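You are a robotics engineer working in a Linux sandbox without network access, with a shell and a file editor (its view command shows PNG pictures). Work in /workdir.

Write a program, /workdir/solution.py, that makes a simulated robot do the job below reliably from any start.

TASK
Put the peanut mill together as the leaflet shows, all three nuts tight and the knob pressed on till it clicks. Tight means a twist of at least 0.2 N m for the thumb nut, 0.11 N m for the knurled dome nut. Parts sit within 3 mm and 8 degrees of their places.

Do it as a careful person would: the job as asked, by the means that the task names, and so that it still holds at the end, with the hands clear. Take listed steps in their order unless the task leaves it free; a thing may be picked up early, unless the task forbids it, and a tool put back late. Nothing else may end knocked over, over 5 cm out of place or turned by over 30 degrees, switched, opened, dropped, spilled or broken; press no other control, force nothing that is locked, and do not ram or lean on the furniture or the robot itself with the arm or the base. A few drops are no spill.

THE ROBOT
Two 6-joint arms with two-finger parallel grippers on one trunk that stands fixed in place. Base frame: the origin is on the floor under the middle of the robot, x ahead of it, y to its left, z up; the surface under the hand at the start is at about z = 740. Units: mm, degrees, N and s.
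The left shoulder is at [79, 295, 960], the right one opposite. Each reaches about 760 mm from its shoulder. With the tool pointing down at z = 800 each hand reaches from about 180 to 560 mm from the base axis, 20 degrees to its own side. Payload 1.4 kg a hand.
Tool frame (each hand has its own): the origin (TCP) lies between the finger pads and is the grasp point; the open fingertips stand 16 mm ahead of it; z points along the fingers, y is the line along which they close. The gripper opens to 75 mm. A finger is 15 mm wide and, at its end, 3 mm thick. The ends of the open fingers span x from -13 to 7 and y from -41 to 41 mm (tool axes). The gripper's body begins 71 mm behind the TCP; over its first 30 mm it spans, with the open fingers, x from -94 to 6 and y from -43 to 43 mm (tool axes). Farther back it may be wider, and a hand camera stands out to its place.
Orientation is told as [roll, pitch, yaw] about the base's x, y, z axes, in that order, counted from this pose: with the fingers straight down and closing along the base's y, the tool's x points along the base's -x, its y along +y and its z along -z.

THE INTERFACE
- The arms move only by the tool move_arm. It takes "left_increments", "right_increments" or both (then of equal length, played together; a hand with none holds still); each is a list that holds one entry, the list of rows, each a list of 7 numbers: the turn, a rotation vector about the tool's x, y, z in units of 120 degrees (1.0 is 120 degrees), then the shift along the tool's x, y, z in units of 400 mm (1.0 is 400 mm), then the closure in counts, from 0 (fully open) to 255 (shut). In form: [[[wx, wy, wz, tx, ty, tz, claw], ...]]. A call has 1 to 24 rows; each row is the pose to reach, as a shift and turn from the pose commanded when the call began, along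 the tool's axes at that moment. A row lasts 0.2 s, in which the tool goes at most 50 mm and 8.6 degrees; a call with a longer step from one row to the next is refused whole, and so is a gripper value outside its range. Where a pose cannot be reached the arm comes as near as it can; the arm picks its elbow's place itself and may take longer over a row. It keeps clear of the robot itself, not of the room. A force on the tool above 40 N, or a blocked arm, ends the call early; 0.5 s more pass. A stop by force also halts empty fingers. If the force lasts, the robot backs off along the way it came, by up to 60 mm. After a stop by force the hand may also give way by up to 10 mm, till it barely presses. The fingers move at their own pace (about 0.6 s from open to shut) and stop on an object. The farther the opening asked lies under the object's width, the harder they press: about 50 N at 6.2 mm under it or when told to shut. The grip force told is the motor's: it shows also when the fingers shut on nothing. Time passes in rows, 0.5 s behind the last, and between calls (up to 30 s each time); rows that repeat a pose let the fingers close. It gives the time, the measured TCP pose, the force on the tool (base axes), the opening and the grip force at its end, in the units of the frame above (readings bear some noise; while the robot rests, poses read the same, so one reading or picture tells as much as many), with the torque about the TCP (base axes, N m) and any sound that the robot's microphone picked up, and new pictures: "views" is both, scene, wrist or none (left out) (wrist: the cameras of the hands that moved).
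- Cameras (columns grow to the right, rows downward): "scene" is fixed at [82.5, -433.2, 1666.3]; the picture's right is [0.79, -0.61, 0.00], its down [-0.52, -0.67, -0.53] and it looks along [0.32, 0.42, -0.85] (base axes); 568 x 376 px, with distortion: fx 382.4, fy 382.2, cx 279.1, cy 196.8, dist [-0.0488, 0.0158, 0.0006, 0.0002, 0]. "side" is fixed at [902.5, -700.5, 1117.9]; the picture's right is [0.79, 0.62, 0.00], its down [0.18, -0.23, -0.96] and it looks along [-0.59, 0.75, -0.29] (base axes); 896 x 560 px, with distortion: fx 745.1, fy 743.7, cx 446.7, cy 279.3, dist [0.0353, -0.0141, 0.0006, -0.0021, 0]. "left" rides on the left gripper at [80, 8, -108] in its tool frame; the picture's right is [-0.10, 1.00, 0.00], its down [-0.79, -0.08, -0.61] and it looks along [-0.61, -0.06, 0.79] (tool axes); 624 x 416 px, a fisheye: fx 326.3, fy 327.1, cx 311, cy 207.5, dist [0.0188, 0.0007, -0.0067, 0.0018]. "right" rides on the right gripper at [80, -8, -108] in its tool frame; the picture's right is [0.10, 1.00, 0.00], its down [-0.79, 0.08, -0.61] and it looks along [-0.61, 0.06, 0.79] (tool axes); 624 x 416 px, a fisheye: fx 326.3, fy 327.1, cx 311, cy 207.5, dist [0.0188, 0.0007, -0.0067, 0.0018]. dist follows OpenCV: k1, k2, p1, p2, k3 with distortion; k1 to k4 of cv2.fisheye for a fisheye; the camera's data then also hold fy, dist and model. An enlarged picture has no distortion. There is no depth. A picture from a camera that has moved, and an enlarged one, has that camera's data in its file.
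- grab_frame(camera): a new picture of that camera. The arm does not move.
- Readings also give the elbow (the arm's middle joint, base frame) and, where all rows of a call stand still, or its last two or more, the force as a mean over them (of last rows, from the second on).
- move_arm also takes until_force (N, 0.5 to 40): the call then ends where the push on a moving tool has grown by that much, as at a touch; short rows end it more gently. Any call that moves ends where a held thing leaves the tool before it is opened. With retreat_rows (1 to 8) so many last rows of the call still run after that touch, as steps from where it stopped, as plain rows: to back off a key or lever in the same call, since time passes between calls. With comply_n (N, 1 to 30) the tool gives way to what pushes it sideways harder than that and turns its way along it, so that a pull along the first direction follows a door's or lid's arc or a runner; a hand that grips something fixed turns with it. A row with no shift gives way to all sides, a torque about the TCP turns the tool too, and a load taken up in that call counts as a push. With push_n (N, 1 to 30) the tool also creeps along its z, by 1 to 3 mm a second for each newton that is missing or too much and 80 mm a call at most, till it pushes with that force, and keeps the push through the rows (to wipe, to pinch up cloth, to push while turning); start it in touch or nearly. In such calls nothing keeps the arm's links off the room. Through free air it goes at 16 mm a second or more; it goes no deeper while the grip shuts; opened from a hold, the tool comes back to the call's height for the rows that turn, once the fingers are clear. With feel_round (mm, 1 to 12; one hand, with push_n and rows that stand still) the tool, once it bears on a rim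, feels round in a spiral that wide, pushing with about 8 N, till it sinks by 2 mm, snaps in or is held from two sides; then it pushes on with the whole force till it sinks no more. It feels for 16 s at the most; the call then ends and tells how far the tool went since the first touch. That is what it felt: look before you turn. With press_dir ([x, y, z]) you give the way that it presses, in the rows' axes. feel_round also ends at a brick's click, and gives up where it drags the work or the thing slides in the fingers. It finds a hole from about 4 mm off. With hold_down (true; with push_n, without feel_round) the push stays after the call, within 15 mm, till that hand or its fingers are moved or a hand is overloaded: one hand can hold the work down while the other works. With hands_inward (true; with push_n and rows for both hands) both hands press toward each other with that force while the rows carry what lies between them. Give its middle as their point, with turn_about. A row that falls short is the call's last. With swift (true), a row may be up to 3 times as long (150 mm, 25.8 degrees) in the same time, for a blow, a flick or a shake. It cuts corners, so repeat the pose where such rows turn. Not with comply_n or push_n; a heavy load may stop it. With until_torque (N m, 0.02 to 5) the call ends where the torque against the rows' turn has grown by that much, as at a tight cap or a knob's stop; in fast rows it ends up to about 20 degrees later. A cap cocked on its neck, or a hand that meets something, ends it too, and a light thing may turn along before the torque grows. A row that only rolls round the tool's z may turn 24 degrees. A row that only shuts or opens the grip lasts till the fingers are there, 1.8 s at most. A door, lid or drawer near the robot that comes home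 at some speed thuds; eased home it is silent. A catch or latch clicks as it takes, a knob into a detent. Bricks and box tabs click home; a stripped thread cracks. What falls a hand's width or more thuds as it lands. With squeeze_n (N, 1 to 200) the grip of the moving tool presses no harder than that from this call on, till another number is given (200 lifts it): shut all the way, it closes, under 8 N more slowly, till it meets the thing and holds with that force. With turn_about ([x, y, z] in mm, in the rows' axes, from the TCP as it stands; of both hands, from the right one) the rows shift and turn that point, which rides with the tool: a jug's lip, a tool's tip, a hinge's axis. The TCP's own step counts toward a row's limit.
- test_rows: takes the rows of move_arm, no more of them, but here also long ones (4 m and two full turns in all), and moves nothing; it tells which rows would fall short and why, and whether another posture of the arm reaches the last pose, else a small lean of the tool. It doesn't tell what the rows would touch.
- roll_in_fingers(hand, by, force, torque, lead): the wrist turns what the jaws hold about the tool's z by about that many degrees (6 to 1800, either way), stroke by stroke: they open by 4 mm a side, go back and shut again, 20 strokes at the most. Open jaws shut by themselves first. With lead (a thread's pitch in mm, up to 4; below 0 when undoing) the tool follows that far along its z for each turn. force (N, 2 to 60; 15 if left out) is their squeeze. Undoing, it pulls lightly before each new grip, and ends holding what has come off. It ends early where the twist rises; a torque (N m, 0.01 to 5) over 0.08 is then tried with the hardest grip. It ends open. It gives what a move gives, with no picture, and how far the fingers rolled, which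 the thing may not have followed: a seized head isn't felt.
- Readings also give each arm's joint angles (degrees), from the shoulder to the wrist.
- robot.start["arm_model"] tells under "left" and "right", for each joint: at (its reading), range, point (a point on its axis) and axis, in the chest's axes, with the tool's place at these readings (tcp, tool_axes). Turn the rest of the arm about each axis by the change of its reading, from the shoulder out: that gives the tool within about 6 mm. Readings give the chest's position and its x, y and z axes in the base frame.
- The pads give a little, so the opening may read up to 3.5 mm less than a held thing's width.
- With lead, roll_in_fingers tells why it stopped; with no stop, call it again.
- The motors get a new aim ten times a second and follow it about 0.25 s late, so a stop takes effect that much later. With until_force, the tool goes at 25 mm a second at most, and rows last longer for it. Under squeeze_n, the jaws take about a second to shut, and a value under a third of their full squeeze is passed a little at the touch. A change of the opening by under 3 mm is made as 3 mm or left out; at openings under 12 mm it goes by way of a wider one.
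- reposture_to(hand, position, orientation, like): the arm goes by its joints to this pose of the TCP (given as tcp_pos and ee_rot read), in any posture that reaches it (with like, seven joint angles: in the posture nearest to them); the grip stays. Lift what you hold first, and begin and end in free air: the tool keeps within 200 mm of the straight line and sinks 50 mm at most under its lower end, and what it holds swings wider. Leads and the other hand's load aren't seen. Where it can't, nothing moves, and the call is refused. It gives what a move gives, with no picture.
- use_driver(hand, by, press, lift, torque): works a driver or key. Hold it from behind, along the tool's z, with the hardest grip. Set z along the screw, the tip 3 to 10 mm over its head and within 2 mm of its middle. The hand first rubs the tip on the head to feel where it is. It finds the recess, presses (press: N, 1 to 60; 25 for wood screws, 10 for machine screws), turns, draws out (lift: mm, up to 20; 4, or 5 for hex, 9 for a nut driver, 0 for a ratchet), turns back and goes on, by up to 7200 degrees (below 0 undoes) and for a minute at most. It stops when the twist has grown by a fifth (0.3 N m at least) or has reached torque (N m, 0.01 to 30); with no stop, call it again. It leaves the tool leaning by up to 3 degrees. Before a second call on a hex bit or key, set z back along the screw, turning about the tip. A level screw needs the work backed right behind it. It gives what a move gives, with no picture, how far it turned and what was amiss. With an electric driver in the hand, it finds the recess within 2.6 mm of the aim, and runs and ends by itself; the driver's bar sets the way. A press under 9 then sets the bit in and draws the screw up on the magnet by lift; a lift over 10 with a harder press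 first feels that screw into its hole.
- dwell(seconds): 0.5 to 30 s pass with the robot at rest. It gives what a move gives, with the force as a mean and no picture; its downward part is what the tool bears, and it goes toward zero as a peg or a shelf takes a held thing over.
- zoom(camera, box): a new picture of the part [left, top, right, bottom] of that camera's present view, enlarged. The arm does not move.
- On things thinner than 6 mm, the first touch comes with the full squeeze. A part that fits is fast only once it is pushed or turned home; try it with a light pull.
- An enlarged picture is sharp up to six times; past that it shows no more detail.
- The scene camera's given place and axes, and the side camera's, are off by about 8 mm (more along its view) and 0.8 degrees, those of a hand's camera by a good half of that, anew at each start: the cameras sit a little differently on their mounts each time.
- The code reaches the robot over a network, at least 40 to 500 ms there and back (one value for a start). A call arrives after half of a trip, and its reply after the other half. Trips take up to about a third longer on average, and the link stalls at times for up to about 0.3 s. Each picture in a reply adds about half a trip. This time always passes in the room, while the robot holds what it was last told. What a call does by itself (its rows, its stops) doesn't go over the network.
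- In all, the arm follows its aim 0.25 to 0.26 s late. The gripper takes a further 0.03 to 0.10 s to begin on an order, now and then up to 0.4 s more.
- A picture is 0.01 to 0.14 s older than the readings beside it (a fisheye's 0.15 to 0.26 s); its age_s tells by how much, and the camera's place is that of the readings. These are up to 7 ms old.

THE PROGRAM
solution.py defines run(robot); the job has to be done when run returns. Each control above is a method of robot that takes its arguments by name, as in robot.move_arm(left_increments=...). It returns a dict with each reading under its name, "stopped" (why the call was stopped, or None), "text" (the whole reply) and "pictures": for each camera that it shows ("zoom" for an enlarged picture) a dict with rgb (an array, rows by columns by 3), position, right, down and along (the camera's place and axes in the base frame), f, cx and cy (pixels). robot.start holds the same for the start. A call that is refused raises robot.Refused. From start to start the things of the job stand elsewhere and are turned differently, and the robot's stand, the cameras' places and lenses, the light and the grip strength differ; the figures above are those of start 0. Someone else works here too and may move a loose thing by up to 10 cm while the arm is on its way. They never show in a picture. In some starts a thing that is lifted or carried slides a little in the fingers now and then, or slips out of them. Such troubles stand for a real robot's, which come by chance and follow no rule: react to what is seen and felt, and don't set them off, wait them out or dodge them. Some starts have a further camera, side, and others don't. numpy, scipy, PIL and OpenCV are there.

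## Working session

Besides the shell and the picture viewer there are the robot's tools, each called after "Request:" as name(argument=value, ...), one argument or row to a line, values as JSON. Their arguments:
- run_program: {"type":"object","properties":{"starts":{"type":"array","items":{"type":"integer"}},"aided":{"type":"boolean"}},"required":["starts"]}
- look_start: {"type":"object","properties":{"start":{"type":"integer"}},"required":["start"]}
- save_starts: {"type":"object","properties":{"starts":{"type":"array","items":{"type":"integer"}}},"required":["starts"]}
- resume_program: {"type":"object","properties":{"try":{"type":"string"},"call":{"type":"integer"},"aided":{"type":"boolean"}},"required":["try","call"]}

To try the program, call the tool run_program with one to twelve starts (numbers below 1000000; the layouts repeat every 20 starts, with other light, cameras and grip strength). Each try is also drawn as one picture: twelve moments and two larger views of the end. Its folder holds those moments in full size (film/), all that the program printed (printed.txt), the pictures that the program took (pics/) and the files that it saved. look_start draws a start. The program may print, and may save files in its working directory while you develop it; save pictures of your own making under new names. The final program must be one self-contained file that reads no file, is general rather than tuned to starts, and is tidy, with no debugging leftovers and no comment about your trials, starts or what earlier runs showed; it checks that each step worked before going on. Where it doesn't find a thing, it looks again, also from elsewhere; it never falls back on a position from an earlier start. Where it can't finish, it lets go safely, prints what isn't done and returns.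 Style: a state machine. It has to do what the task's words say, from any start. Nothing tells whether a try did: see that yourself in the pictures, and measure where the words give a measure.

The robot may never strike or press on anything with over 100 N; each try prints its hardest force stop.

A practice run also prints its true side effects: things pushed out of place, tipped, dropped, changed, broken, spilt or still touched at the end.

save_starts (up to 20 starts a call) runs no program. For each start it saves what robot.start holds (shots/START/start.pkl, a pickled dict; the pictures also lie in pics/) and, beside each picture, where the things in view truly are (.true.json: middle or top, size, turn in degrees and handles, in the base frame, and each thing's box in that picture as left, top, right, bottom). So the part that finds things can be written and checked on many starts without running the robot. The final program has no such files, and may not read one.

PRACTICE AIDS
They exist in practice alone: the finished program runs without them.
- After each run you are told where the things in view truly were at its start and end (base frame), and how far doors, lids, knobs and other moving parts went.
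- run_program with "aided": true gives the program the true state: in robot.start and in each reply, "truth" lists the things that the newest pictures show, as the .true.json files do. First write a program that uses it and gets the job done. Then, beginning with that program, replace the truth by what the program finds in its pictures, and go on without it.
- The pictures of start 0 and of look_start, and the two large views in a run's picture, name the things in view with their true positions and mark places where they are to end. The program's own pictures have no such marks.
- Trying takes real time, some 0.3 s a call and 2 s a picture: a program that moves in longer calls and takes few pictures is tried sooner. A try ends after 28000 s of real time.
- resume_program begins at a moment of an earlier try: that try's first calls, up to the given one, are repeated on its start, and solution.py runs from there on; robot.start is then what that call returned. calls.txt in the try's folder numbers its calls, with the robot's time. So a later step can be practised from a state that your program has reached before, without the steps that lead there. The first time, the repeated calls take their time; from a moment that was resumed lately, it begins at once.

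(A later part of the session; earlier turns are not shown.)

```bash
cd /workdir/dev; cat src/j_work.py
```

```text
# ----------------------------------------------------------------------------
# Handling the parts.
# ----------------------------------------------------------------------------


def held_shape(arm):
    return Squashed(arm.held.shape, min(arm.opening / arm.hold.width, 1)) if arm.held.kind == "seal" else arm.held.shape


class Gauge:
    """One look at the mill, and at what the first of the arms holds, that updates all their poses."""

    def __init__(self, scene, arms, centre, radius, reach=3.0):
        self.scene, self.arms, self.arm = scene, arms, arms[0]
        self.views = [snap(scene, arm, centre, radius) for arm in arms]
        self.mill = scene.mill
        self.fit(reach)
        if self.arm.held and self.agreement[self.arm.held] < 0.87:
            _, T = hunt(self.views, held_shape(self.arm), self.arm.T @ self.arm.grip, 9, (7, 3.5, 2), scene.bodies())
            self.arm.grip = inv(self.arm.T) @ T
            self.fit(1.8)

    def fit(self, reach):
        for arm, view in zip(self.arms, self.views):
            view.frame.__init__(arm.T, *PLAY, home=inv(arm.bias) @ arm.T)
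        stand = Frame(self.scene.stand.T, np.array([0, 0, 0.1]) * DEG * reach, np.array([0.3, 0.3, 0]) * reach)
        frames = {t: Frame(t.T, (3 if t.kind == "crank" else 0.4) * DEG, [0.4, 0.4, 0.8 if t.lift else 0.3],
                           stand, home=design_pose(self.scene, t)) for t in self.mill} | {self.scene.stand: stand}
        placed = [(thing.shape, frame) for thing, frame in frames.items()]
        if held := self.arm.held:
            frames[held] = Frame(self.arm.T @ self.arm.grip, 2 * DEG, 1.5, self.views[0].frame, apply(self.arm.T, 10 * UP))
            placed.append((held_shape(self.arm), frames[held]))
        matches = fit(self.views, placed, [r for r in (9, 6, 3, 1.8, 1) if r <= reach], self.scene.bodies(*self.mill))
        self.agreement = {thing: agreement(matches, frame) for thing, frame in frames.items()}
        for arm, view in zip(self.arms, self.views):
            arm.seen_at(view.frame.T)
            view.frame.__init__(arm.T)
        for thing in self.mill:
            thing.T = frames[thing].T
        if held:
            self.arm.grip = inv(self.arm.T) @ frames[held].T


def close_look(scene, arm, thing):
    """Measures a loose part from near by."""
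    view = snap(scene, arm, thing.middle, thing.shape.radius + 14)
    others = scene.bodies(thing)
    start = search([view], thing.shape, [thing.T], (9, 9, 0), 0.6 * thing.shape.pitch, others)[0][1]
    flat = abs(thing.T[2, 2]) > 0.9999
    frame = Frame(start, np.array([0.4, 0.4, 3] if flat else [2, 2, 2]) * DEG, [5, 5, 0.4 if flat else 1], pivot=thing.middle)
    if agreement(fit([view], [(thing.shape, frame)], (3, 1.8, 1), others)) < 0.55:
        thing.T = None
        raise Trouble(f"the {thing.name} is not where it was")
    thing.T = frame.T
    arm.seen_at(view.frame.T)


def grip_on(arm, hold, name, squeeze=None):
    """Shuts the fingers, and checks that they have met something as wide as they should."""
    arm.hold = hold
    arm.jaws(hold.shut, squeeze or hold.squeeze)
    if not hold.fits(arm.opening):
        raise Trouble(f"the fingers did not close on the {name}")


def on_mill(scene, thing, T):
    """Whether a part at pose T is already on its way down to its seat."""
    offset = (T - seat_pose(scene, thing))[:3, 3]
    return thing.brought and norm(offset[:2]) < 10 and offset[2] < SEATS[thing.name].hover


def pick(scene, thing, grasp):
    arm, hold = grasp.arm, grasp.hold
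    scene.travel(scene.other(arm), rest_pose(scene.other(arm)))
    arm.jaws(grasp.opening if hold.inside else max(grasp.opening, 45))
    scene.travel(arm, backed(thing.T @ grasp.tool, 45, hold))
    close_look(scene, arm, thing)
    if arm.opening > grasp.opening + 3:
        arm.jaws(grasp.opening)
    goal = thing.T @ grasp.tool
    arm.settle(backed(goal, 22, hold), 1.2, 2.0, 1.5 * DEG, tries=3)
    arm.hold, place, thing.T = hold, thing.T, None
    arm.settle(goal, 0.8, 1.0, 1.5 * DEG, step=8, tries=4)
    grip_on(arm, hold, thing.name)
    arm.held, arm.grip = thing, inv(arm.T) @ place
    arm.grip[1, 3] -= apply(arm.grip, hold.point)[1]
    if thing.kind == "seal":
        arm.grip = arm.grip @ pose(rz(heading(arm.grip[1]) - np.pi / 2))
    if not on_mill(scene, thing, place):
        arm.line(shifted(goal, 32 * UP), 7)
        arm.make_up(arm.miss(shifted(goal, 32 * UP)))


def hover(scene, grasp):
    """Carries the held part to over its seat, and brings the other camera to watch from the side."""
    arm, thing, seat = grasp.arm, grasp.arm.held, SEATS[grasp.arm.held.name]
    if not on_mill(scene, thing, arm.T @ arm.grip):
        locate_stand(scene, scene.other(arm))
        scene.travel(arm, seat_pose(scene, thing, seat.hover + 6, grasp.spin) @ grasp.tool)
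    thing.brought, mouth = True, seat_pose(scene, thing, seat.entry)[:3, 3]
    look_from(scene, scene.other(arm), mouth, arm.side * 55 * DEG)
    Gauge(scene, [arm, scene.other(arm)], mouth, 115, reach=9)


class Insertion:
    """Brings the held part down onto its seat."""

    def __init__(self, scene, grasp):
        self.scene, self.arm, self.thing = scene, grasp.arm, grasp.arm.held
        self.seat, self.rest = SEATS[self.thing.name], grasp.rest
        own = heading(upright(self.arm.T @ self.arm.grip)[:, 0]) - heading(scene.stand.T[:, 0])
        self.spin = grasp.spin if self.seat.keyed else own

    def goal(self, lift, turn=0.0):
        return seat_pose(self.scene, self.thing, lift, self.spin + turn) @ inv(self.arm.grip)

    @property
    def lift(self):
        return (self.arm.T @ self.arm.grip - seat_pose(self.scene, self.thing))[2, 3]

    def look(self):
        centre = (self.arm.T @ self.arm.grip)[:3, 3]
        gauge = Gauge(self.scene, [self.arm, self.scene.other(self.arm)], centre, min(self.thing.shape.radius + 25, 105))
        if gauge.agreement[self.thing] < 0.4:
            raise Trouble(f"the {self.thing.name} does not show in the fingers")

    def align(self, lift):
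        angle = (0.3 if self.seat.keyed else 0.7) * DEG
        for _ in range(3):
            self.arm.settle(self.goal(lift), 0.5, 1.5, angle, step=10, tries=4)
            self.look()
            miss = self.arm.miss(self.goal(lift))
            if norm(miss[3:5]) < 1.2 and norm(miss[:3]) < 2 * angle:
                return

    def lower(self, free):
        """Goes down till the part is at rest or held back. Over the lift `free`, nothing guides it."""
        aim = self.lift
        while self.lift > self.rest + 0.7 and self.lift - aim < 5:
            aim -= 3 if self.lift > free - 3 else np.clip(self.lift - self.rest, 3, 9)
            self.arm.line(self.goal(aim), 3)
            if self.lift > free + 0.5:
                self.arm.make_up(self.arm.miss(self.goal(aim)), height=False)

    def wiggle(self, radius):
        goal = self.goal(self.lift - 5)
        circle = [shifted(goal, rz(a)[:, 0] * radius * min(a / 4, 1)) for a in np.arange(1, 13) * np.pi / 3]
        self.arm.follow(circle + [goal] * 2)

    def twist(self):
        """Turns to and fro till the flats meet."""
        lift = self.lift
        for there in (36, -36):
            turns = np.linspace(0, there * DEG, 8)
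            self.arm.follow([self.goal(lift - 5, turn) for turn in [*turns, *turns[::-1]]])
            if self.lift < lift - 2:
                return

    def point_toward(self, side):
        """Turns the seated part toward the left (1) or the right (-1), as far as the arm can with ease."""
        missing, turns = wrap((side < 0) * np.pi - self.spin), [0.0]
        obstacles = self.scene.obstacles(self.arm, *self.scene.mill)
        for turn in missing * eased(abs(missing) / (6 * DEG)):
            if comfort(self.arm, self.goal(0, turn), backed(self.goal(0, turn), 50)) < 0.35:
                break
            if self.scene.clearance(self.arm, self.goal(0, turn), obstacles) < 25:
                break
            turns.append(turn)
        self.arm.follow([self.goal(-1, turn) for turn in turns])

    def run(self):
        free = min(self.seat.entry, self.lift - 2)
        if self.lift > self.seat.clear > 0:
            self.arm.settle(self.goal(self.seat.hover), 1.5, 4, 2 * DEG)
        for attempt in range(6):
            self.align(free + 3.5)
            self.lower(free)
            while self.lift > self.rest + 2:
                free = self.lift
                if self.thing.kind == "crank" and free < self.seat.entry - 5:
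                    self.twist()
                elif attempt or free < self.seat.entry - 5:
                    self.wiggle(2.5)
                if self.lift > free - 1.5:
                    break
                self.lower(free)
            else:
                return
        raise Trouble(f"the {self.thing.name} does not go onto its seat")


def release(arm, spare=14):
    """Lets go, and draws the hand back."""
    hold = arm.hold
    arm.relax()
    if arm.held:
        arm.held.T = arm.T @ arm.grip
    arm.held = arm.grip = None
    arm.jaws(hold.opening(spare) if hold.inside else max(hold.opening(spare), arm.opening + 6))
    arm.hold = None
    arm.line(backed(arm.T, 50, hold), 12)


def set_down(scene, arm, place):
    """Brings the held part to a pose on the table. It may topple there, so it is measured anew."""
    thing, goal = arm.held, place @ inv(arm.grip)
    if on_mill(scene, thing, arm.T @ arm.grip):
        arm.line(shifted(arm.T, UP * (seat_pose(scene, thing, SEATS[thing.name].hover + 8) - arm.T @ arm.grip)[2, 3]), 4)
    scene.travel(arm, shifted(goal, 35 * UP))
    arm.settle(shifted(goal, 10 * UP), 2, 2, 2 * DEG, step=8, tries=2)
    arm.settle(goal, 2, 1, 2 * DEG, step=4, tries=2)
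    release(arm, 8)
    point, thing.T, thing.brought = thing.middle, None, False
    inspect(scene, arm, thing, point)


def seated(scene, arms, thing, lift, fall):
    """Measures a part on the mill, which may be up to `fall` too high. Returns whether it is `lift` over its seat."""
    yaw = heading(scene.stand.T[:, 0] if thing.T is None else upright(thing.T)[:, 0])
    wanted = pose(rz(yaw), seat_pose(scene, thing, lift)[:3, 3])
    thing.T, thing.fitted = wanted, False
    views = Gauge(scene, arms, thing.middle + UP * fall / 2, thing.shape.radius + fall / 2 + 25).views
    score, T = hunt(views, thing.shape, wanted, (4, 4, fall + 8), (5, 2.5), scene.bodies(thing))
    thing.fitted = score > 0.6 and gap(T, wanted)[0] < 2.2 + 2 * (lift > 0) and angle_between(T[:3, 2], UP) < 7 * DEG
    thing.T, thing.lift = T if score > 0.6 else None, lift
    return thing.fitted


def seen_seated(scene, thing, lift, attempt=0):
    """Like `seated`, with both cameras brought to the sides of the mill."""
    turn, zenith = VIEWPOINTS[attempt % len(VIEWPOINTS)]
    for arm in scene.arms:
        look_from(scene, arm, seat_pose(scene, thing, 10)[:3, 3], -arm.side * (45 + turn) * DEG, (zenith + 12) * DEG, 290)
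    Gauge(scene, scene.arms, apply(scene.stand.T, 80 * UP), 125, reach=6)
    return seated(scene, scene.arms, thing, lift, SEATS[thing.name].entry - lift)


def drag_post(scene, arm, post, pivot, goal):
    """Slides the stand by one post, in an arc about the other."""
    hold, obstacles = HOLDS["post"], scene.obstacles(arm)
    swing, reach = wrap(heading(goal - pivot) - heading(post - pivot)), norm(goal - pivot) / norm(post - pivot)
    shifts = [pivot + rz(swing * t) @ (post - pivot) * (1 + (reach - 1) * t) - post for t in eased(norm(goal - post) / 8)]
    options = []
    for yaw, tilt in product(range(-90, 91, 15), (35, 45, 55)):
        T = shifted(hold.tool(yaw * DEG, tilt * DEG), post)
        ease = comfort(arm, T, backed(T, 60), shifted(T, shifts[-1]))
        if ease > 0 and min(scene.clearance(arm, backed(T, d), obstacles, 42) for d in (0, 20, 40, 60)) > 6:
            options.append((4 * ease - abs(arm.joints_for(T)[5]) - tilt / 50, T))
    if not options:
        return False
    T = max(options, key=lambda option: option[0])[1]
    arm.jaws(42)
    scene.travel(arm, backed(T, 60))
    arm.settle(T, 2, 4, 2 * DEG)
    grip_on(arm, hold, "stand's post")
    pulls = 5 * unit(np.diff([np.zeros(3), *shifts], axis=0)) + 1.5 * UP
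    arm.glide(arm.bearing(T, pulls[0]), 8)
    arm.play([arm.bearing(shifted(T, shift), pull) for shift, pull in zip(shifts, pulls)])
    for force in (8, 11, 14):
        miss = arm.miss(shifted(T, shifts[-1]))[3:] * [1, 1, 0]
        if miss @ unit(pulls[-1]) > 9:
            arm.glide(arm.bearing(shifted(T, shifts[-1]), force * (unit(miss) + 0.3 * UP)), 6)
    way = (arm.T - T)[:3, 3] * [1, 1, 0]
    scene.stand.T = shifted(about(post, rz(heading(post + way - pivot) - heading(post - pivot))), way) @ scene.stand.T
    release(arm, 26)
    return True


def stand_goal(scene):
    """A place for the stand, crosswise between the boards, that both arms reach well and that is clear of the parts."""
    x, y, _ = scene.between_boards
    best = np.array([max(x - 110, 410), np.clip(-20, y - 40, y + 40), TABLE])
    points = np.vstack([apply(T, shape.rim) for shape, T in scene.bodies(scene.stand)])
    goals = [pose(rz(np.pi / 2), best + shift) for shift in shift_grid((30, 60, 0), 10) + [30, 0, 0]]
    plate = scene.stand.shape.bodies[0]
    return max(goals, key=lambda T: min(plate.flat_distance(apply(inv(T), points)).min(), 40) - gap(T, pose(p=best))[0] / 2)


def position_stand(scene):
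    """Slides the empty stand to where both hands can work on it."""
    stand, ends = scene.stand, [[POST_X, 0, 0], [-POST_X, 0, 0]]
    goals = apply(stand_goal(scene), ends)
    for move in range(8):
        stand.T = stand.T if stand.T[1, 0] > 0 else stand.T @ pose(rz(np.pi))
        posts = apply(stand.T, ends)
        misses = norm(goals - posts, axis=1)
        if misses.max() < 24 + move ** 2 / 2:
            return
        scene.park()
        order = np.argsort(posts[:, 0] if misses.min() > 25 and not move else -misses)
        for k, crossed, share in product(order, (0, 1), (1, 0.5)):
            arm = scene.arms[k ^ crossed]
            if drag_post(scene, arm, posts[k], posts[1 - k], posts[k] + share * (goals[k] - posts[k])):
                locate_stand(scene, arm, moved=True)
                break
    raise Trouble("the stand cannot be brought within reach")
```

```bash
cd /workdir/dev; cat src/a_geom.py src/b_shapes.py src/c_hand.py src/c_parts.py
```

```text
from collections import Counter
from dataclasses import dataclass
from enum import Enum, auto
from functools import cached_property, lru_cache
from itertools import combinations, islice, product

import cv2
import numpy as np
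from scipy import ndimage
from scipy.optimize import least_squares
from scipy.spatial import ConvexHull
from scipy.spatial.distance import cdist
from scipy.spatial.transform import Rotation

# ----------------------------------------------------------------------------
# Geometry. Poses are 4 x 4 matrices in mm; angles are in radians.
# ----------------------------------------------------------------------------

DEG = np.pi / 180
UP = np.array([0.0, 0.0, 1.0])
norm = np.linalg.norm


def unit(v):
    v = np.asarray(v, float)
    return v / (norm(v, axis=-1, keepdims=True) + 1e-12)


def rot(vector):
    return cv2.Rodrigues(np.asarray(vector, float))[0]


def rotvec(R):
    sine = np.array([R[2, 1] - R[1, 2], R[0, 2] - R[2, 0], R[1, 0] - R[0, 1]]) / 2
    angle = np.arctan2(norm(sine), (np.trace(R) - 1) / 2)
    return sine / np.sinc(angle / np.pi) if angle < 3 else Rotation.from_matrix(R).as_rotvec()


def rx(a):
    c, s = np.cos(a), np.sin(a)
    return np.array([[1, 0, 0], [0, c, -s], [0, s, c]])


def ry(a):
    c, s = np.cos(a), np.sin(a)
    return np.array([[c, 0, s], [0, 1, 0], [-s, 0, c]])


def rz(a):
    c, s = np.cos(a), np.sin(a)
    return np.array([[c, -s, 0], [s, c, 0], [0, 0, 1]])


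def pose(R=np.eye(3), p=(0, 0, 0)):
    T = np.eye(4)
    T[:3, :3], T[:3, 3] = R, p
    return T


def inv(T):
    return pose(T[:3, :3].T, -T[:3, :3].T @ T[:3, 3])


def rigid(T):
    """A pose, rid of the rounding errors that long products gather."""
    return pose(rot(rotvec(T[:3, :3])), T[:3, 3])


def apply(T, points):
    return np.asarray(points, float) @ T[:3, :3].T + T[:3, 3]


def shifted(T, shift):
    return pose(T[:3, :3], T[:3, 3] + shift)


def about(point, R):
    """The motion that turns by R about a point."""
    return pose(R, point - R @ point)


def angle_between(a, b):
    return float(np.arccos(np.clip(unit(a) @ unit(b), -1, 1)))


def turn_onto(a, b):
    """The smallest turn that takes direction a to direction b."""
    axis = np.cross(a, b)
    if norm(axis) < 1e-9:
        axis = np.cross(a, [0.6, 0.8, 0.0])
    return rot(unit(axis) * angle_between(a, b))


def wrap(angle, period=2 * np.pi):
    return (angle + period / 2) % period - period / 2


def heading(v):
    return float(np.arctan2(v[1], v[0]))


def gap(A, B):
    """Distance and angle between two poses."""
    cos = (np.trace(A[:3, :3].T @ B[:3, :3]) - 1) / 2
    return norm(A[:3, 3] - B[:3, 3]), float(np.arccos(np.clip(cos, -1, 1)))


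def blend(A, B, t):
    turn = rotvec(A[:3, :3].T @ B[:3, :3])
    return pose(A[:3, :3] @ rot(turn * t), A[:3, 3] + (B[:3, 3] - A[:3, 3]) * t)


def best_first(options):
    """Sorts tuples by their first entry, a score."""
    return sorted(options, key=lambda option: -option[0])


def upright(T):
    return pose(turn_onto(T[:3, 2], UP) @ T[:3, :3], T[:3, 3])
# ----------------------------------------------------------------------------
# Shapes: signed distances for clearance checks, outlines for the cameras.
# ----------------------------------------------------------------------------


def circle_edge(centre, radius, pitch):
    a = np.linspace(0, 2 * np.pi, max(12, int(2 * np.pi * radius / pitch)), endpoint=False)
    return centre + radius * np.c_[np.cos(a), np.sin(a), 0 * a], np.c_[-np.sin(a), np.cos(a), 0 * a]


def line_edge(a, b, pitch):
    a, b = np.asarray(a, float), np.asarray(b, float)
    n = max(1, int(norm(b - a) / pitch))
    return a + np.outer((np.arange(n) + 0.5) / n, b - a), np.tile(unit(b - a), (n, 1))


def join_edges(edges):
    return np.vstack([e[0] for e in edges]), np.vstack([e[1] for e in edges])


def extruded(flat, z, z0, z1):
    tall = np.abs(z - (z0 + z1) / 2) - (z1 - z0) / 2
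    return np.minimum(np.maximum(flat, tall), 0) + np.hypot(np.maximum(flat, 0), np.maximum(tall, 0))


class Lathe:
    """A turned body. Profile points are (radius, z); a third entry marks one that shows no edge."""

    CELL, PAD = 0.125, 6.0

    def __init__(self, profile, x=0.0):
        self.x = x
        self.rz = np.array([p[:2] for p in profile], float)
        self.sharp = [p for p in profile if len(p) == 2 and p[0] > 0]
        self.low = np.array([-self.PAD, self.rz[:, 1].min() - self.PAD])
        self.high = self.rz.max(0) + self.PAD
        mask = np.zeros(((self.high - self.low) / self.CELL + 2).astype(int)[::-1], np.uint8)
        through = np.where(self.rz[:, :1] == 0, self.rz - [self.PAD, 0], self.rz)
        cv2.fillPoly(mask, [np.round((through - self.low) / self.CELL).astype(np.int32)], 1)
        outside, inside = ndimage.distance_transform_edt(1 - mask), ndimage.distance_transform_edt(mask)
        self.table = (outside - np.maximum(inside - 1, 0)) * self.CELL

    def distance(self, P):
        r, z = np.hypot(P[..., 0] - self.x, P[..., 1]), P[..., 2]
        rc, zc = np.minimum(r, self.high[0]), np.clip(z, self.low[1], self.high[1])
        near = self.table[((zc - self.low[1]) / self.CELL + 0.5).astype(int),
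                          ((rc - self.low[0]) / self.CELL + 0.5).astype(int)]
        return near + np.hypot(r - rc, z - zc)

    def creases(self, pitch):
        return [circle_edge([self.x, 0, z], r, pitch) for r, z in self.sharp]

    def silhouettes(self, eye, pitch):
        away, bearing = np.hypot(eye[0] - self.x, eye[1]), np.arctan2(eye[1], eye[0] - self.x)
        edges = []
        for (r0, z0), (r1, z1) in zip(self.rz, self.rz[1:]):
            if z1 - z0 < 0.6 * pitch:
                continue
            cos = (r0 + (r1 - r0) * (eye[2] - z0) / (z1 - z0)) / (away + 1e-9)
            for side in (-1, 1) if abs(cos) < 0.95 else ():
                c, s = rz(bearing + side * np.arccos(cos))[:2, 0]
                edges.append(line_edge([self.x + r0 * c, r0 * s, z0], [self.x + r1 * c, r1 * s, z1], pitch))
        return edges


class Slab:
    """A plate from x0 to x1 with rounded corners."""

    def __init__(self, x0, x1, width, corner, z0, z1, y=0.0):
        self.centre, self.corner, self.z = np.array([(x0 + x1) / 2, y]), corner, (z0, z1)
        self.half = np.array([(x1 - x0) / 2, width / 2]) - corner

    def flat_distance(self, P):
        a = np.abs(P[..., 0] - self.centre[0]) - self.half[0]
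        b = np.abs(P[..., 1] - self.centre[1]) - self.half[1]
        return np.minimum(np.maximum(a, b), 0) + np.hypot(np.maximum(a, 0), np.maximum(b, 0)) - self.corner

    def distance(self, P):
        return extruded(self.flat_distance(P), P[..., 2], *self.z)

    def creases(self, pitch):
        signs = np.array([[1, 1], [-1, 1], [-1, -1], [1, -1], [1, 1]])
        edges = []
        for z, k in product(self.z, range(4)):
            here, there = (np.append(self.centre + s * self.half, z) for s in signs[k:k + 2])
            out = rz((k + 1) * np.pi / 2)[:, 0] * self.corner
            if norm(there - here) > pitch:
                edges.append(line_edge(here + out, there + out, 1.5 * pitch))
            if self.corner > pitch:
                points, tangents = circle_edge(here, self.corner, pitch)
                keep = np.all((points - here)[:, :2] * signs[k] > 0, axis=1)
                edges.append((points[keep], tangents[keep]))
        return edges

    def silhouettes(self, eye, pitch):
        return []


class Bore:
    """An upright hole, round or with six flats, that is cut out of a shape."""

    def __init__(self, x, radius, z0, z1, hexagon=False):
        self.x, self.radius, self.z, self.hexagon = x, radius, (z0, z1), hexagon

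    def distance(self, P):
        return extruded(np.hypot(P[..., 0] - self.x, P[..., 1]) - self.radius, P[..., 2], self.z[0], self.z[1] + 9)

    def creases(self, pitch):
        if not self.hexagon:
            return [circle_edge([self.x, 0, z], self.radius, pitch) for z in self.z]
        corners = [rz((k + 0.5) * np.pi / 3)[:, 0] * self.radius + [self.x, 0, self.z[1]] for k in range(7)]
        return [line_edge(a, b, pitch) for a, b in zip(corners, corners[1:])]


class Coil:
    """A round bead that winds about the z axis."""

    def __init__(self, radius, bead, lead, z0, z1):
        self.radius, self.bead, self.lead, self.z = radius, bead, lead, (z0, z1)
        z = np.linspace(z0, z1, 170)
        a = (z - (z0 + z1) / 2) / lead * 2 * np.pi
        self.spine = np.c_[radius * np.cos(a), radius * np.sin(a), z]
        self.tangents = unit(np.gradient(self.spine, axis=0))

    def distance(self, P):
        phase = sum(self.z) / 2 + np.arctan2(P[..., 1], P[..., 0]) * self.lead / (2 * np.pi)
        nearest = np.clip(P[..., 2] - wrap(P[..., 2] - phase, self.lead), *self.z)
        return np.hypot(np.hypot(P[..., 0], P[..., 1]) - self.radius, P[..., 2] - nearest) - self.bead

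    def creases(self, pitch):
        return []

    def silhouettes(self, eye, pitch):
        out = unit(np.cross(self.tangents, eye - self.spine)) * self.bead
        return [(self.spine + side * out, self.tangents) for side in (-1, 1)]


class Hull:
    """A convex body."""

    def __init__(self, corners):
        self.corners = np.array(corners, float)
        self.planes = np.unique(ConvexHull(self.corners).equations.round(5), axis=0)

    def distance(self, P):
        return (P @ self.planes[:, :3].T + self.planes[:, 3]).max(-1)

    def creases(self, pitch):
        return [(self.corners, self.corners)]


class Shape:
    """Several bodies less some bores. The origin lies under the middle; z is up as assembled."""

    def __init__(self, bodies, bores=(), pitch=1.2, clear=False):
        self.bodies, self.bores, self.pitch, self.clear = bodies, bores, pitch, clear
        points, tangents = join_edges([e for b in [*bodies, *bores] for e in b.creases(pitch)])
        exposed = np.abs(self.distance(points)) < 0.3
        self.creases = points[exposed], tangents[exposed]
        self.low, self.high = points.min(0), points.max(0)
        self.middle = (self.low + self.high) / 2
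        self.round = all(isinstance(body, (Lathe, Coil)) for body in bodies)
        self.radius = norm(points - self.middle, axis=1).max()

    def distance(self, P):
        d = np.minimum.reduce([b.distance(P) for b in self.bodies])
        for bore in self.bores:
            d = np.maximum(d, -bore.distance(P))
        return d

    @cached_property
    def balls(self):
        """Balls (x, y, z, radius) that follow the surface."""
        step = 2 * self.pitch
        axes = [np.linspace(a, b, int((b - a) / step) + 2) for a, b in zip(self.low - [3, 3, 0], self.high + [3, 3, 0])]
        points = np.stack(np.meshgrid(*axes), -1).reshape(-1, 3)
        depth = -self.distance(points)
        return np.c_[points, depth][np.abs(depth - 0.3 * step) < 0.6 * step]

    @cached_property
    def rim(self):
        """Points on which the shape can rest."""
        eyes = 1e4 * np.array([[1, 0, 0], [0.7, 0.7, 0], [0, 1, 0], [-0.7, 0.7, 0]])
        return join_edges([self.creases] + [e for b, eye in product(self.bodies, eyes) for e in b.silhouettes(eye, 3)])[0]

    def hides(self, points, eye, margin=-0.15):
        """Which of the points this shape hides from the eye (all in its own frame)."""
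        hidden = np.zeros(len(points), bool)
        if self.clear:
            return hidden
        rays = unit(eye - points) + 1e-9
        ends = np.stack([(self.low - 2 - points) / rays, (self.high + 2 - points) / rays])
        t, leave = np.maximum(ends.min(0).max(1), 0.4), ends.max(0).min(1)
        live = np.flatnonzero(t < leave)
        stride = 0.4
        while len(live):
            d = self.distance(points[live] + rays[live] * t[live, None])
            hidden[live] = d < margin
            t[live] += np.maximum(d, stride)
            stride = min(stride * 1.35, 3.0)
            live = live[~hidden[live] & (t[live] < leave[live])]
        return hidden

    def outline(self, eye):
        """Points and tangents of the edges that an eye sees."""
        points, tangents = join_edges([self.creases] + [e for b in self.bodies for e in b.silhouettes(eye, self.pitch)])
        seen = ~self.hides(points, eye)
        return points[seen], tangents[seen]


class Squashed:
    """A soft shape that is narrowed along its y axis."""

    def __init__(self, shape, ratio):
        self.shape, self.scale = shape, np.array([1, ratio, 1])
        self.middle, self.radius, self.pitch, self.round = shape.middle, shape.radius, shape.pitch, True

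    def hides(self, points, eye, margin):
        return self.shape.hides(points / self.scale, eye / self.scale, margin)

    def outline(self, eye):
        points, tangents = self.shape.outline(eye / self.scale)
        return points * self.scale, unit(tangents * self.scale)
# ----------------------------------------------------------------------------
# The gripper, in tool axes.
# ----------------------------------------------------------------------------

# Sections through a finger: z, back edge x, and the inner and outer face's distance from the pad.
FINGER = [(16, -3.5, 0, 2.7), (2, -17, 0, 5.2), (-12, -31, 0.9, 7.6), (-32, -51, 2.2, 16), (-50, -98, 3, 25), (-66, -98, 3, 34)]
# Edges of a finger that its camera sees: two points (x, distance from the pad, z) and the number of samples.
FINGER_EDGES = [((6.6, 0.6, 15.7), (6.6, 1.9, 15.7), 10), ((6.87, 3.05, 14.12), (7.06, 7.59, -11.83), 20),
                ((7.06, 7.59, -11.83), (7.12, 20.31, -42.29), 30), ((-5.66, 0.05, 13.69), (-16.35, 0.06, 1.99), 8),
                ((-16.35, 0.06, 1.99), (-41.89, 1.81, -25.95), 25)]


def finger_edges(opening):
    edges = []
    for side, (a, b, count) in product((-1, 1), FINGER_EDGES[:5 if opening > 40 else 3]):
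        a, b = (np.array([x, side * (opening / 2 + w), z]) for x, w, z in (a, b))
        edges.append(line_edge(a, b, norm(b - a) / (count + 0.5)))
    return join_edges(edges)


@lru_cache(None)
def gripper_shape(opening):
    def section(side, z, back, inner, outer):
        return [(x, side * (opening / 2 + w), z) for x in (back, 7) for w in (inner, outer)]

    hulls = [Hull(section(side, *FINGER[a]) + section(side, *FINGER[b]))
             for side in (-1, 1) for a, b in ((0, 2), (2, 3), (3, 5))]
    hulls.append(Hull(list(product((-101, 8), (-50, 50), (-88, -60)))))
    hulls.append(Hull(list(product((-73, -15), (-29, 29), (-230, -88)))))
    return Shape(hulls)


@lru_cache(None)
def gripper_balls(opening):
    """Balls (x, y, z, radius) that cover the gripper and its camera."""
    sections = np.array(FINGER[::-1], float)
    balls = []
    for z, side in product([16, 13, 10, 6, 2, *range(-3, -66, -6)], (-1, 1)):
        back, inner, outer = (np.interp(z, sections[:, 0], sections[:, k]) for k in (1, 2, 3))
        for x, w in product(np.linspace(back, 7, int((7 - back) / 5) + 2), np.linspace(inner, outer, int(outer / 7) + 2)):
            if x in (back, 7) or w in (inner, outer):
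                balls.append((x, side * (opening / 2 + w), z, 0.03 * (16 - z)))
    balls += [(x, y, -78, 12) for x, y in product(np.linspace(-92, -1, 9), np.linspace(-42, 42, 9))]
    balls += [(-44, 0, z, 35) for z in (-105, -130, -155)]
    balls += [(x, 0, -119, 13) for x in range(0, 80, 10)] + [(87, y, -117, 21) for y in (-8, 8)]
    return np.array(balls, float)
# ----------------------------------------------------------------------------
# The parts.
# ----------------------------------------------------------------------------

SOFT = None
POST_X = 75.0
POSTS = (-POST_X, POST_X)
PIN_X = 68.3
BOARD = Slab(-110, 110, 280, 12, 0, 9)
POST = [(0, 14), (11, 14, SOFT), (8.2, 19, SOFT), (8.2, 68.5), (7, 70, SOFT), (3.8, 70, SOFT), (3.8, 115, SOFT), (3, 116), (0, 116)]
SHAPES = {
    "stand": Shape([Slab(-100, 100, 110, 14.2, 1, 13.7)] + [Lathe(POST, x) for x in POSTS], [Bore(0, 26.6, 10, 13.7)], 2.0),
    "cup": Shape([Lathe([(0, 0), (26, 0.4), (26, 53.6), (24.1, 53.6), (24, 2, SOFT), (0, 2)])], pitch=2.0, clear=True),
    "deck": Shape([Slab(-89.8, 89.8, 55.6, 12, 0.4, 10.4), Slab(-89.8, 89.8, 55.6, 12, 10.4, 19.8)]
                  + [Lathe([(0, 19), (11.9, 19, SOFT), (11.9, 24), (0, 24)], x) for x in POSTS],
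                  [Bore(0, 21, 10, 19.8), Bore(0, 4.5, 0, 10)] + [Bore(x, 4.5, 0, 24) for x in POSTS], 2.0),
    "ring": Shape([Lathe([(14, 0), (20, 0.5), (20, 18.8), (19.1, 20), (14.5, 20), (14, 19, SOFT)])]),
    "shaft": Shape([Lathe([(0, 0), (3.9, 0), (3.9, 10, SOFT), (12.2, 10.5), (5.9, 30, SOFT), (3.95, 30, SOFT), (3.95, 109), (2.95, 109, SOFT), (2.95, 121), (0, 121)])]),
    "auger": Shape([Lathe([(4.4, 0), (7, 0), (7, 30), (4.4, 30)]), Coil(7.6, 2.6, 6.5, 4, 26)], pitch=0.8),
    "seal": Shape([Lathe([(20.8, 0.5), (27.15, 0.5), (27.15, 3.5), (20.8, 3.5)])], pitch=1.6),
    "hopper": Shape([Lathe([(21, 0), (27, 0), (27, 10, SOFT), (30.1, 26.8, SOFT), (30.1, 50.6), (27.7, 50.6), (28, 26, SOFT)]),
                     Slab(22, 89.2, 25.9, 6.3, 0, 5.1), Slab(-89.2, -22, 25.9, 6.3, 0, 5.1)], [Bore(x, 4.5, 0, 5.1) for x in POSTS], 2.0),
    "nut": Shape([Lathe([(4, 0), (9, 0), (9, 4.8, SOFT), (13.55, 4.8), (13.55, 13.8), (12.6, 15), (4.75, 15)])], pitch=1.0),
    "lid": Shape([Lathe([(4.5, 0), (27, 0), (27, 6.5, SOFT), (30, 6.5), (30, 9.8), (11, 9.8), (11, 24), (4.4, 24)])], pitch=1.6),
    "spacer": Shape([Lathe([(4.4, 0.4), (10.05, 0.4), (10.05, 4.6), (4.4, 4.6)])], pitch=0.8),
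    "crank": Shape([Lathe([(0, 0), (10.9, 0), (10.9, 12.1), (0, 12.1)]), Slab(6, 77, 12, 0.5, 0, 5),
                    Lathe([(0, 4), (4, 4, SOFT), (4, 22.6), (0, 22.6)], PIN_X)], [Bore(0, 3.9, 0, 12.1, True)], 1.0),
    "dome": Shape([Lathe([(0, 12), (3.5, 12, SOFT), (3.5, 0), (12.2, 0), (12.2, 11.2), (10.1, 15.2), (5.5, 17.2, SOFT), (0, 18)])], pitch=1.0),
    "knob": Shape([Lathe([(0, 18), (4, 18, SOFT), (4, 0), (10, 0), (13.65, 26, SOFT), (11.1, 34.6), (6, 36.4, SOFT), (0, 37)])], pitch=1.0),
    "left board": Shape([BOARD, Slab(-8, 18, 26, 1, 8, 19, 20), Slab(-74, -50, 60, 1, 8, 18, -85)], pitch=4.0),
    "right board": Shape([BOARD, Slab(-23.5, -16.5, 26, 1, 8, 18, -105)] + [Slab(x, x + 7.5, 30, 1, 8, 18, -60) for x in (10, 66.5)], pitch=4.0),
}
```

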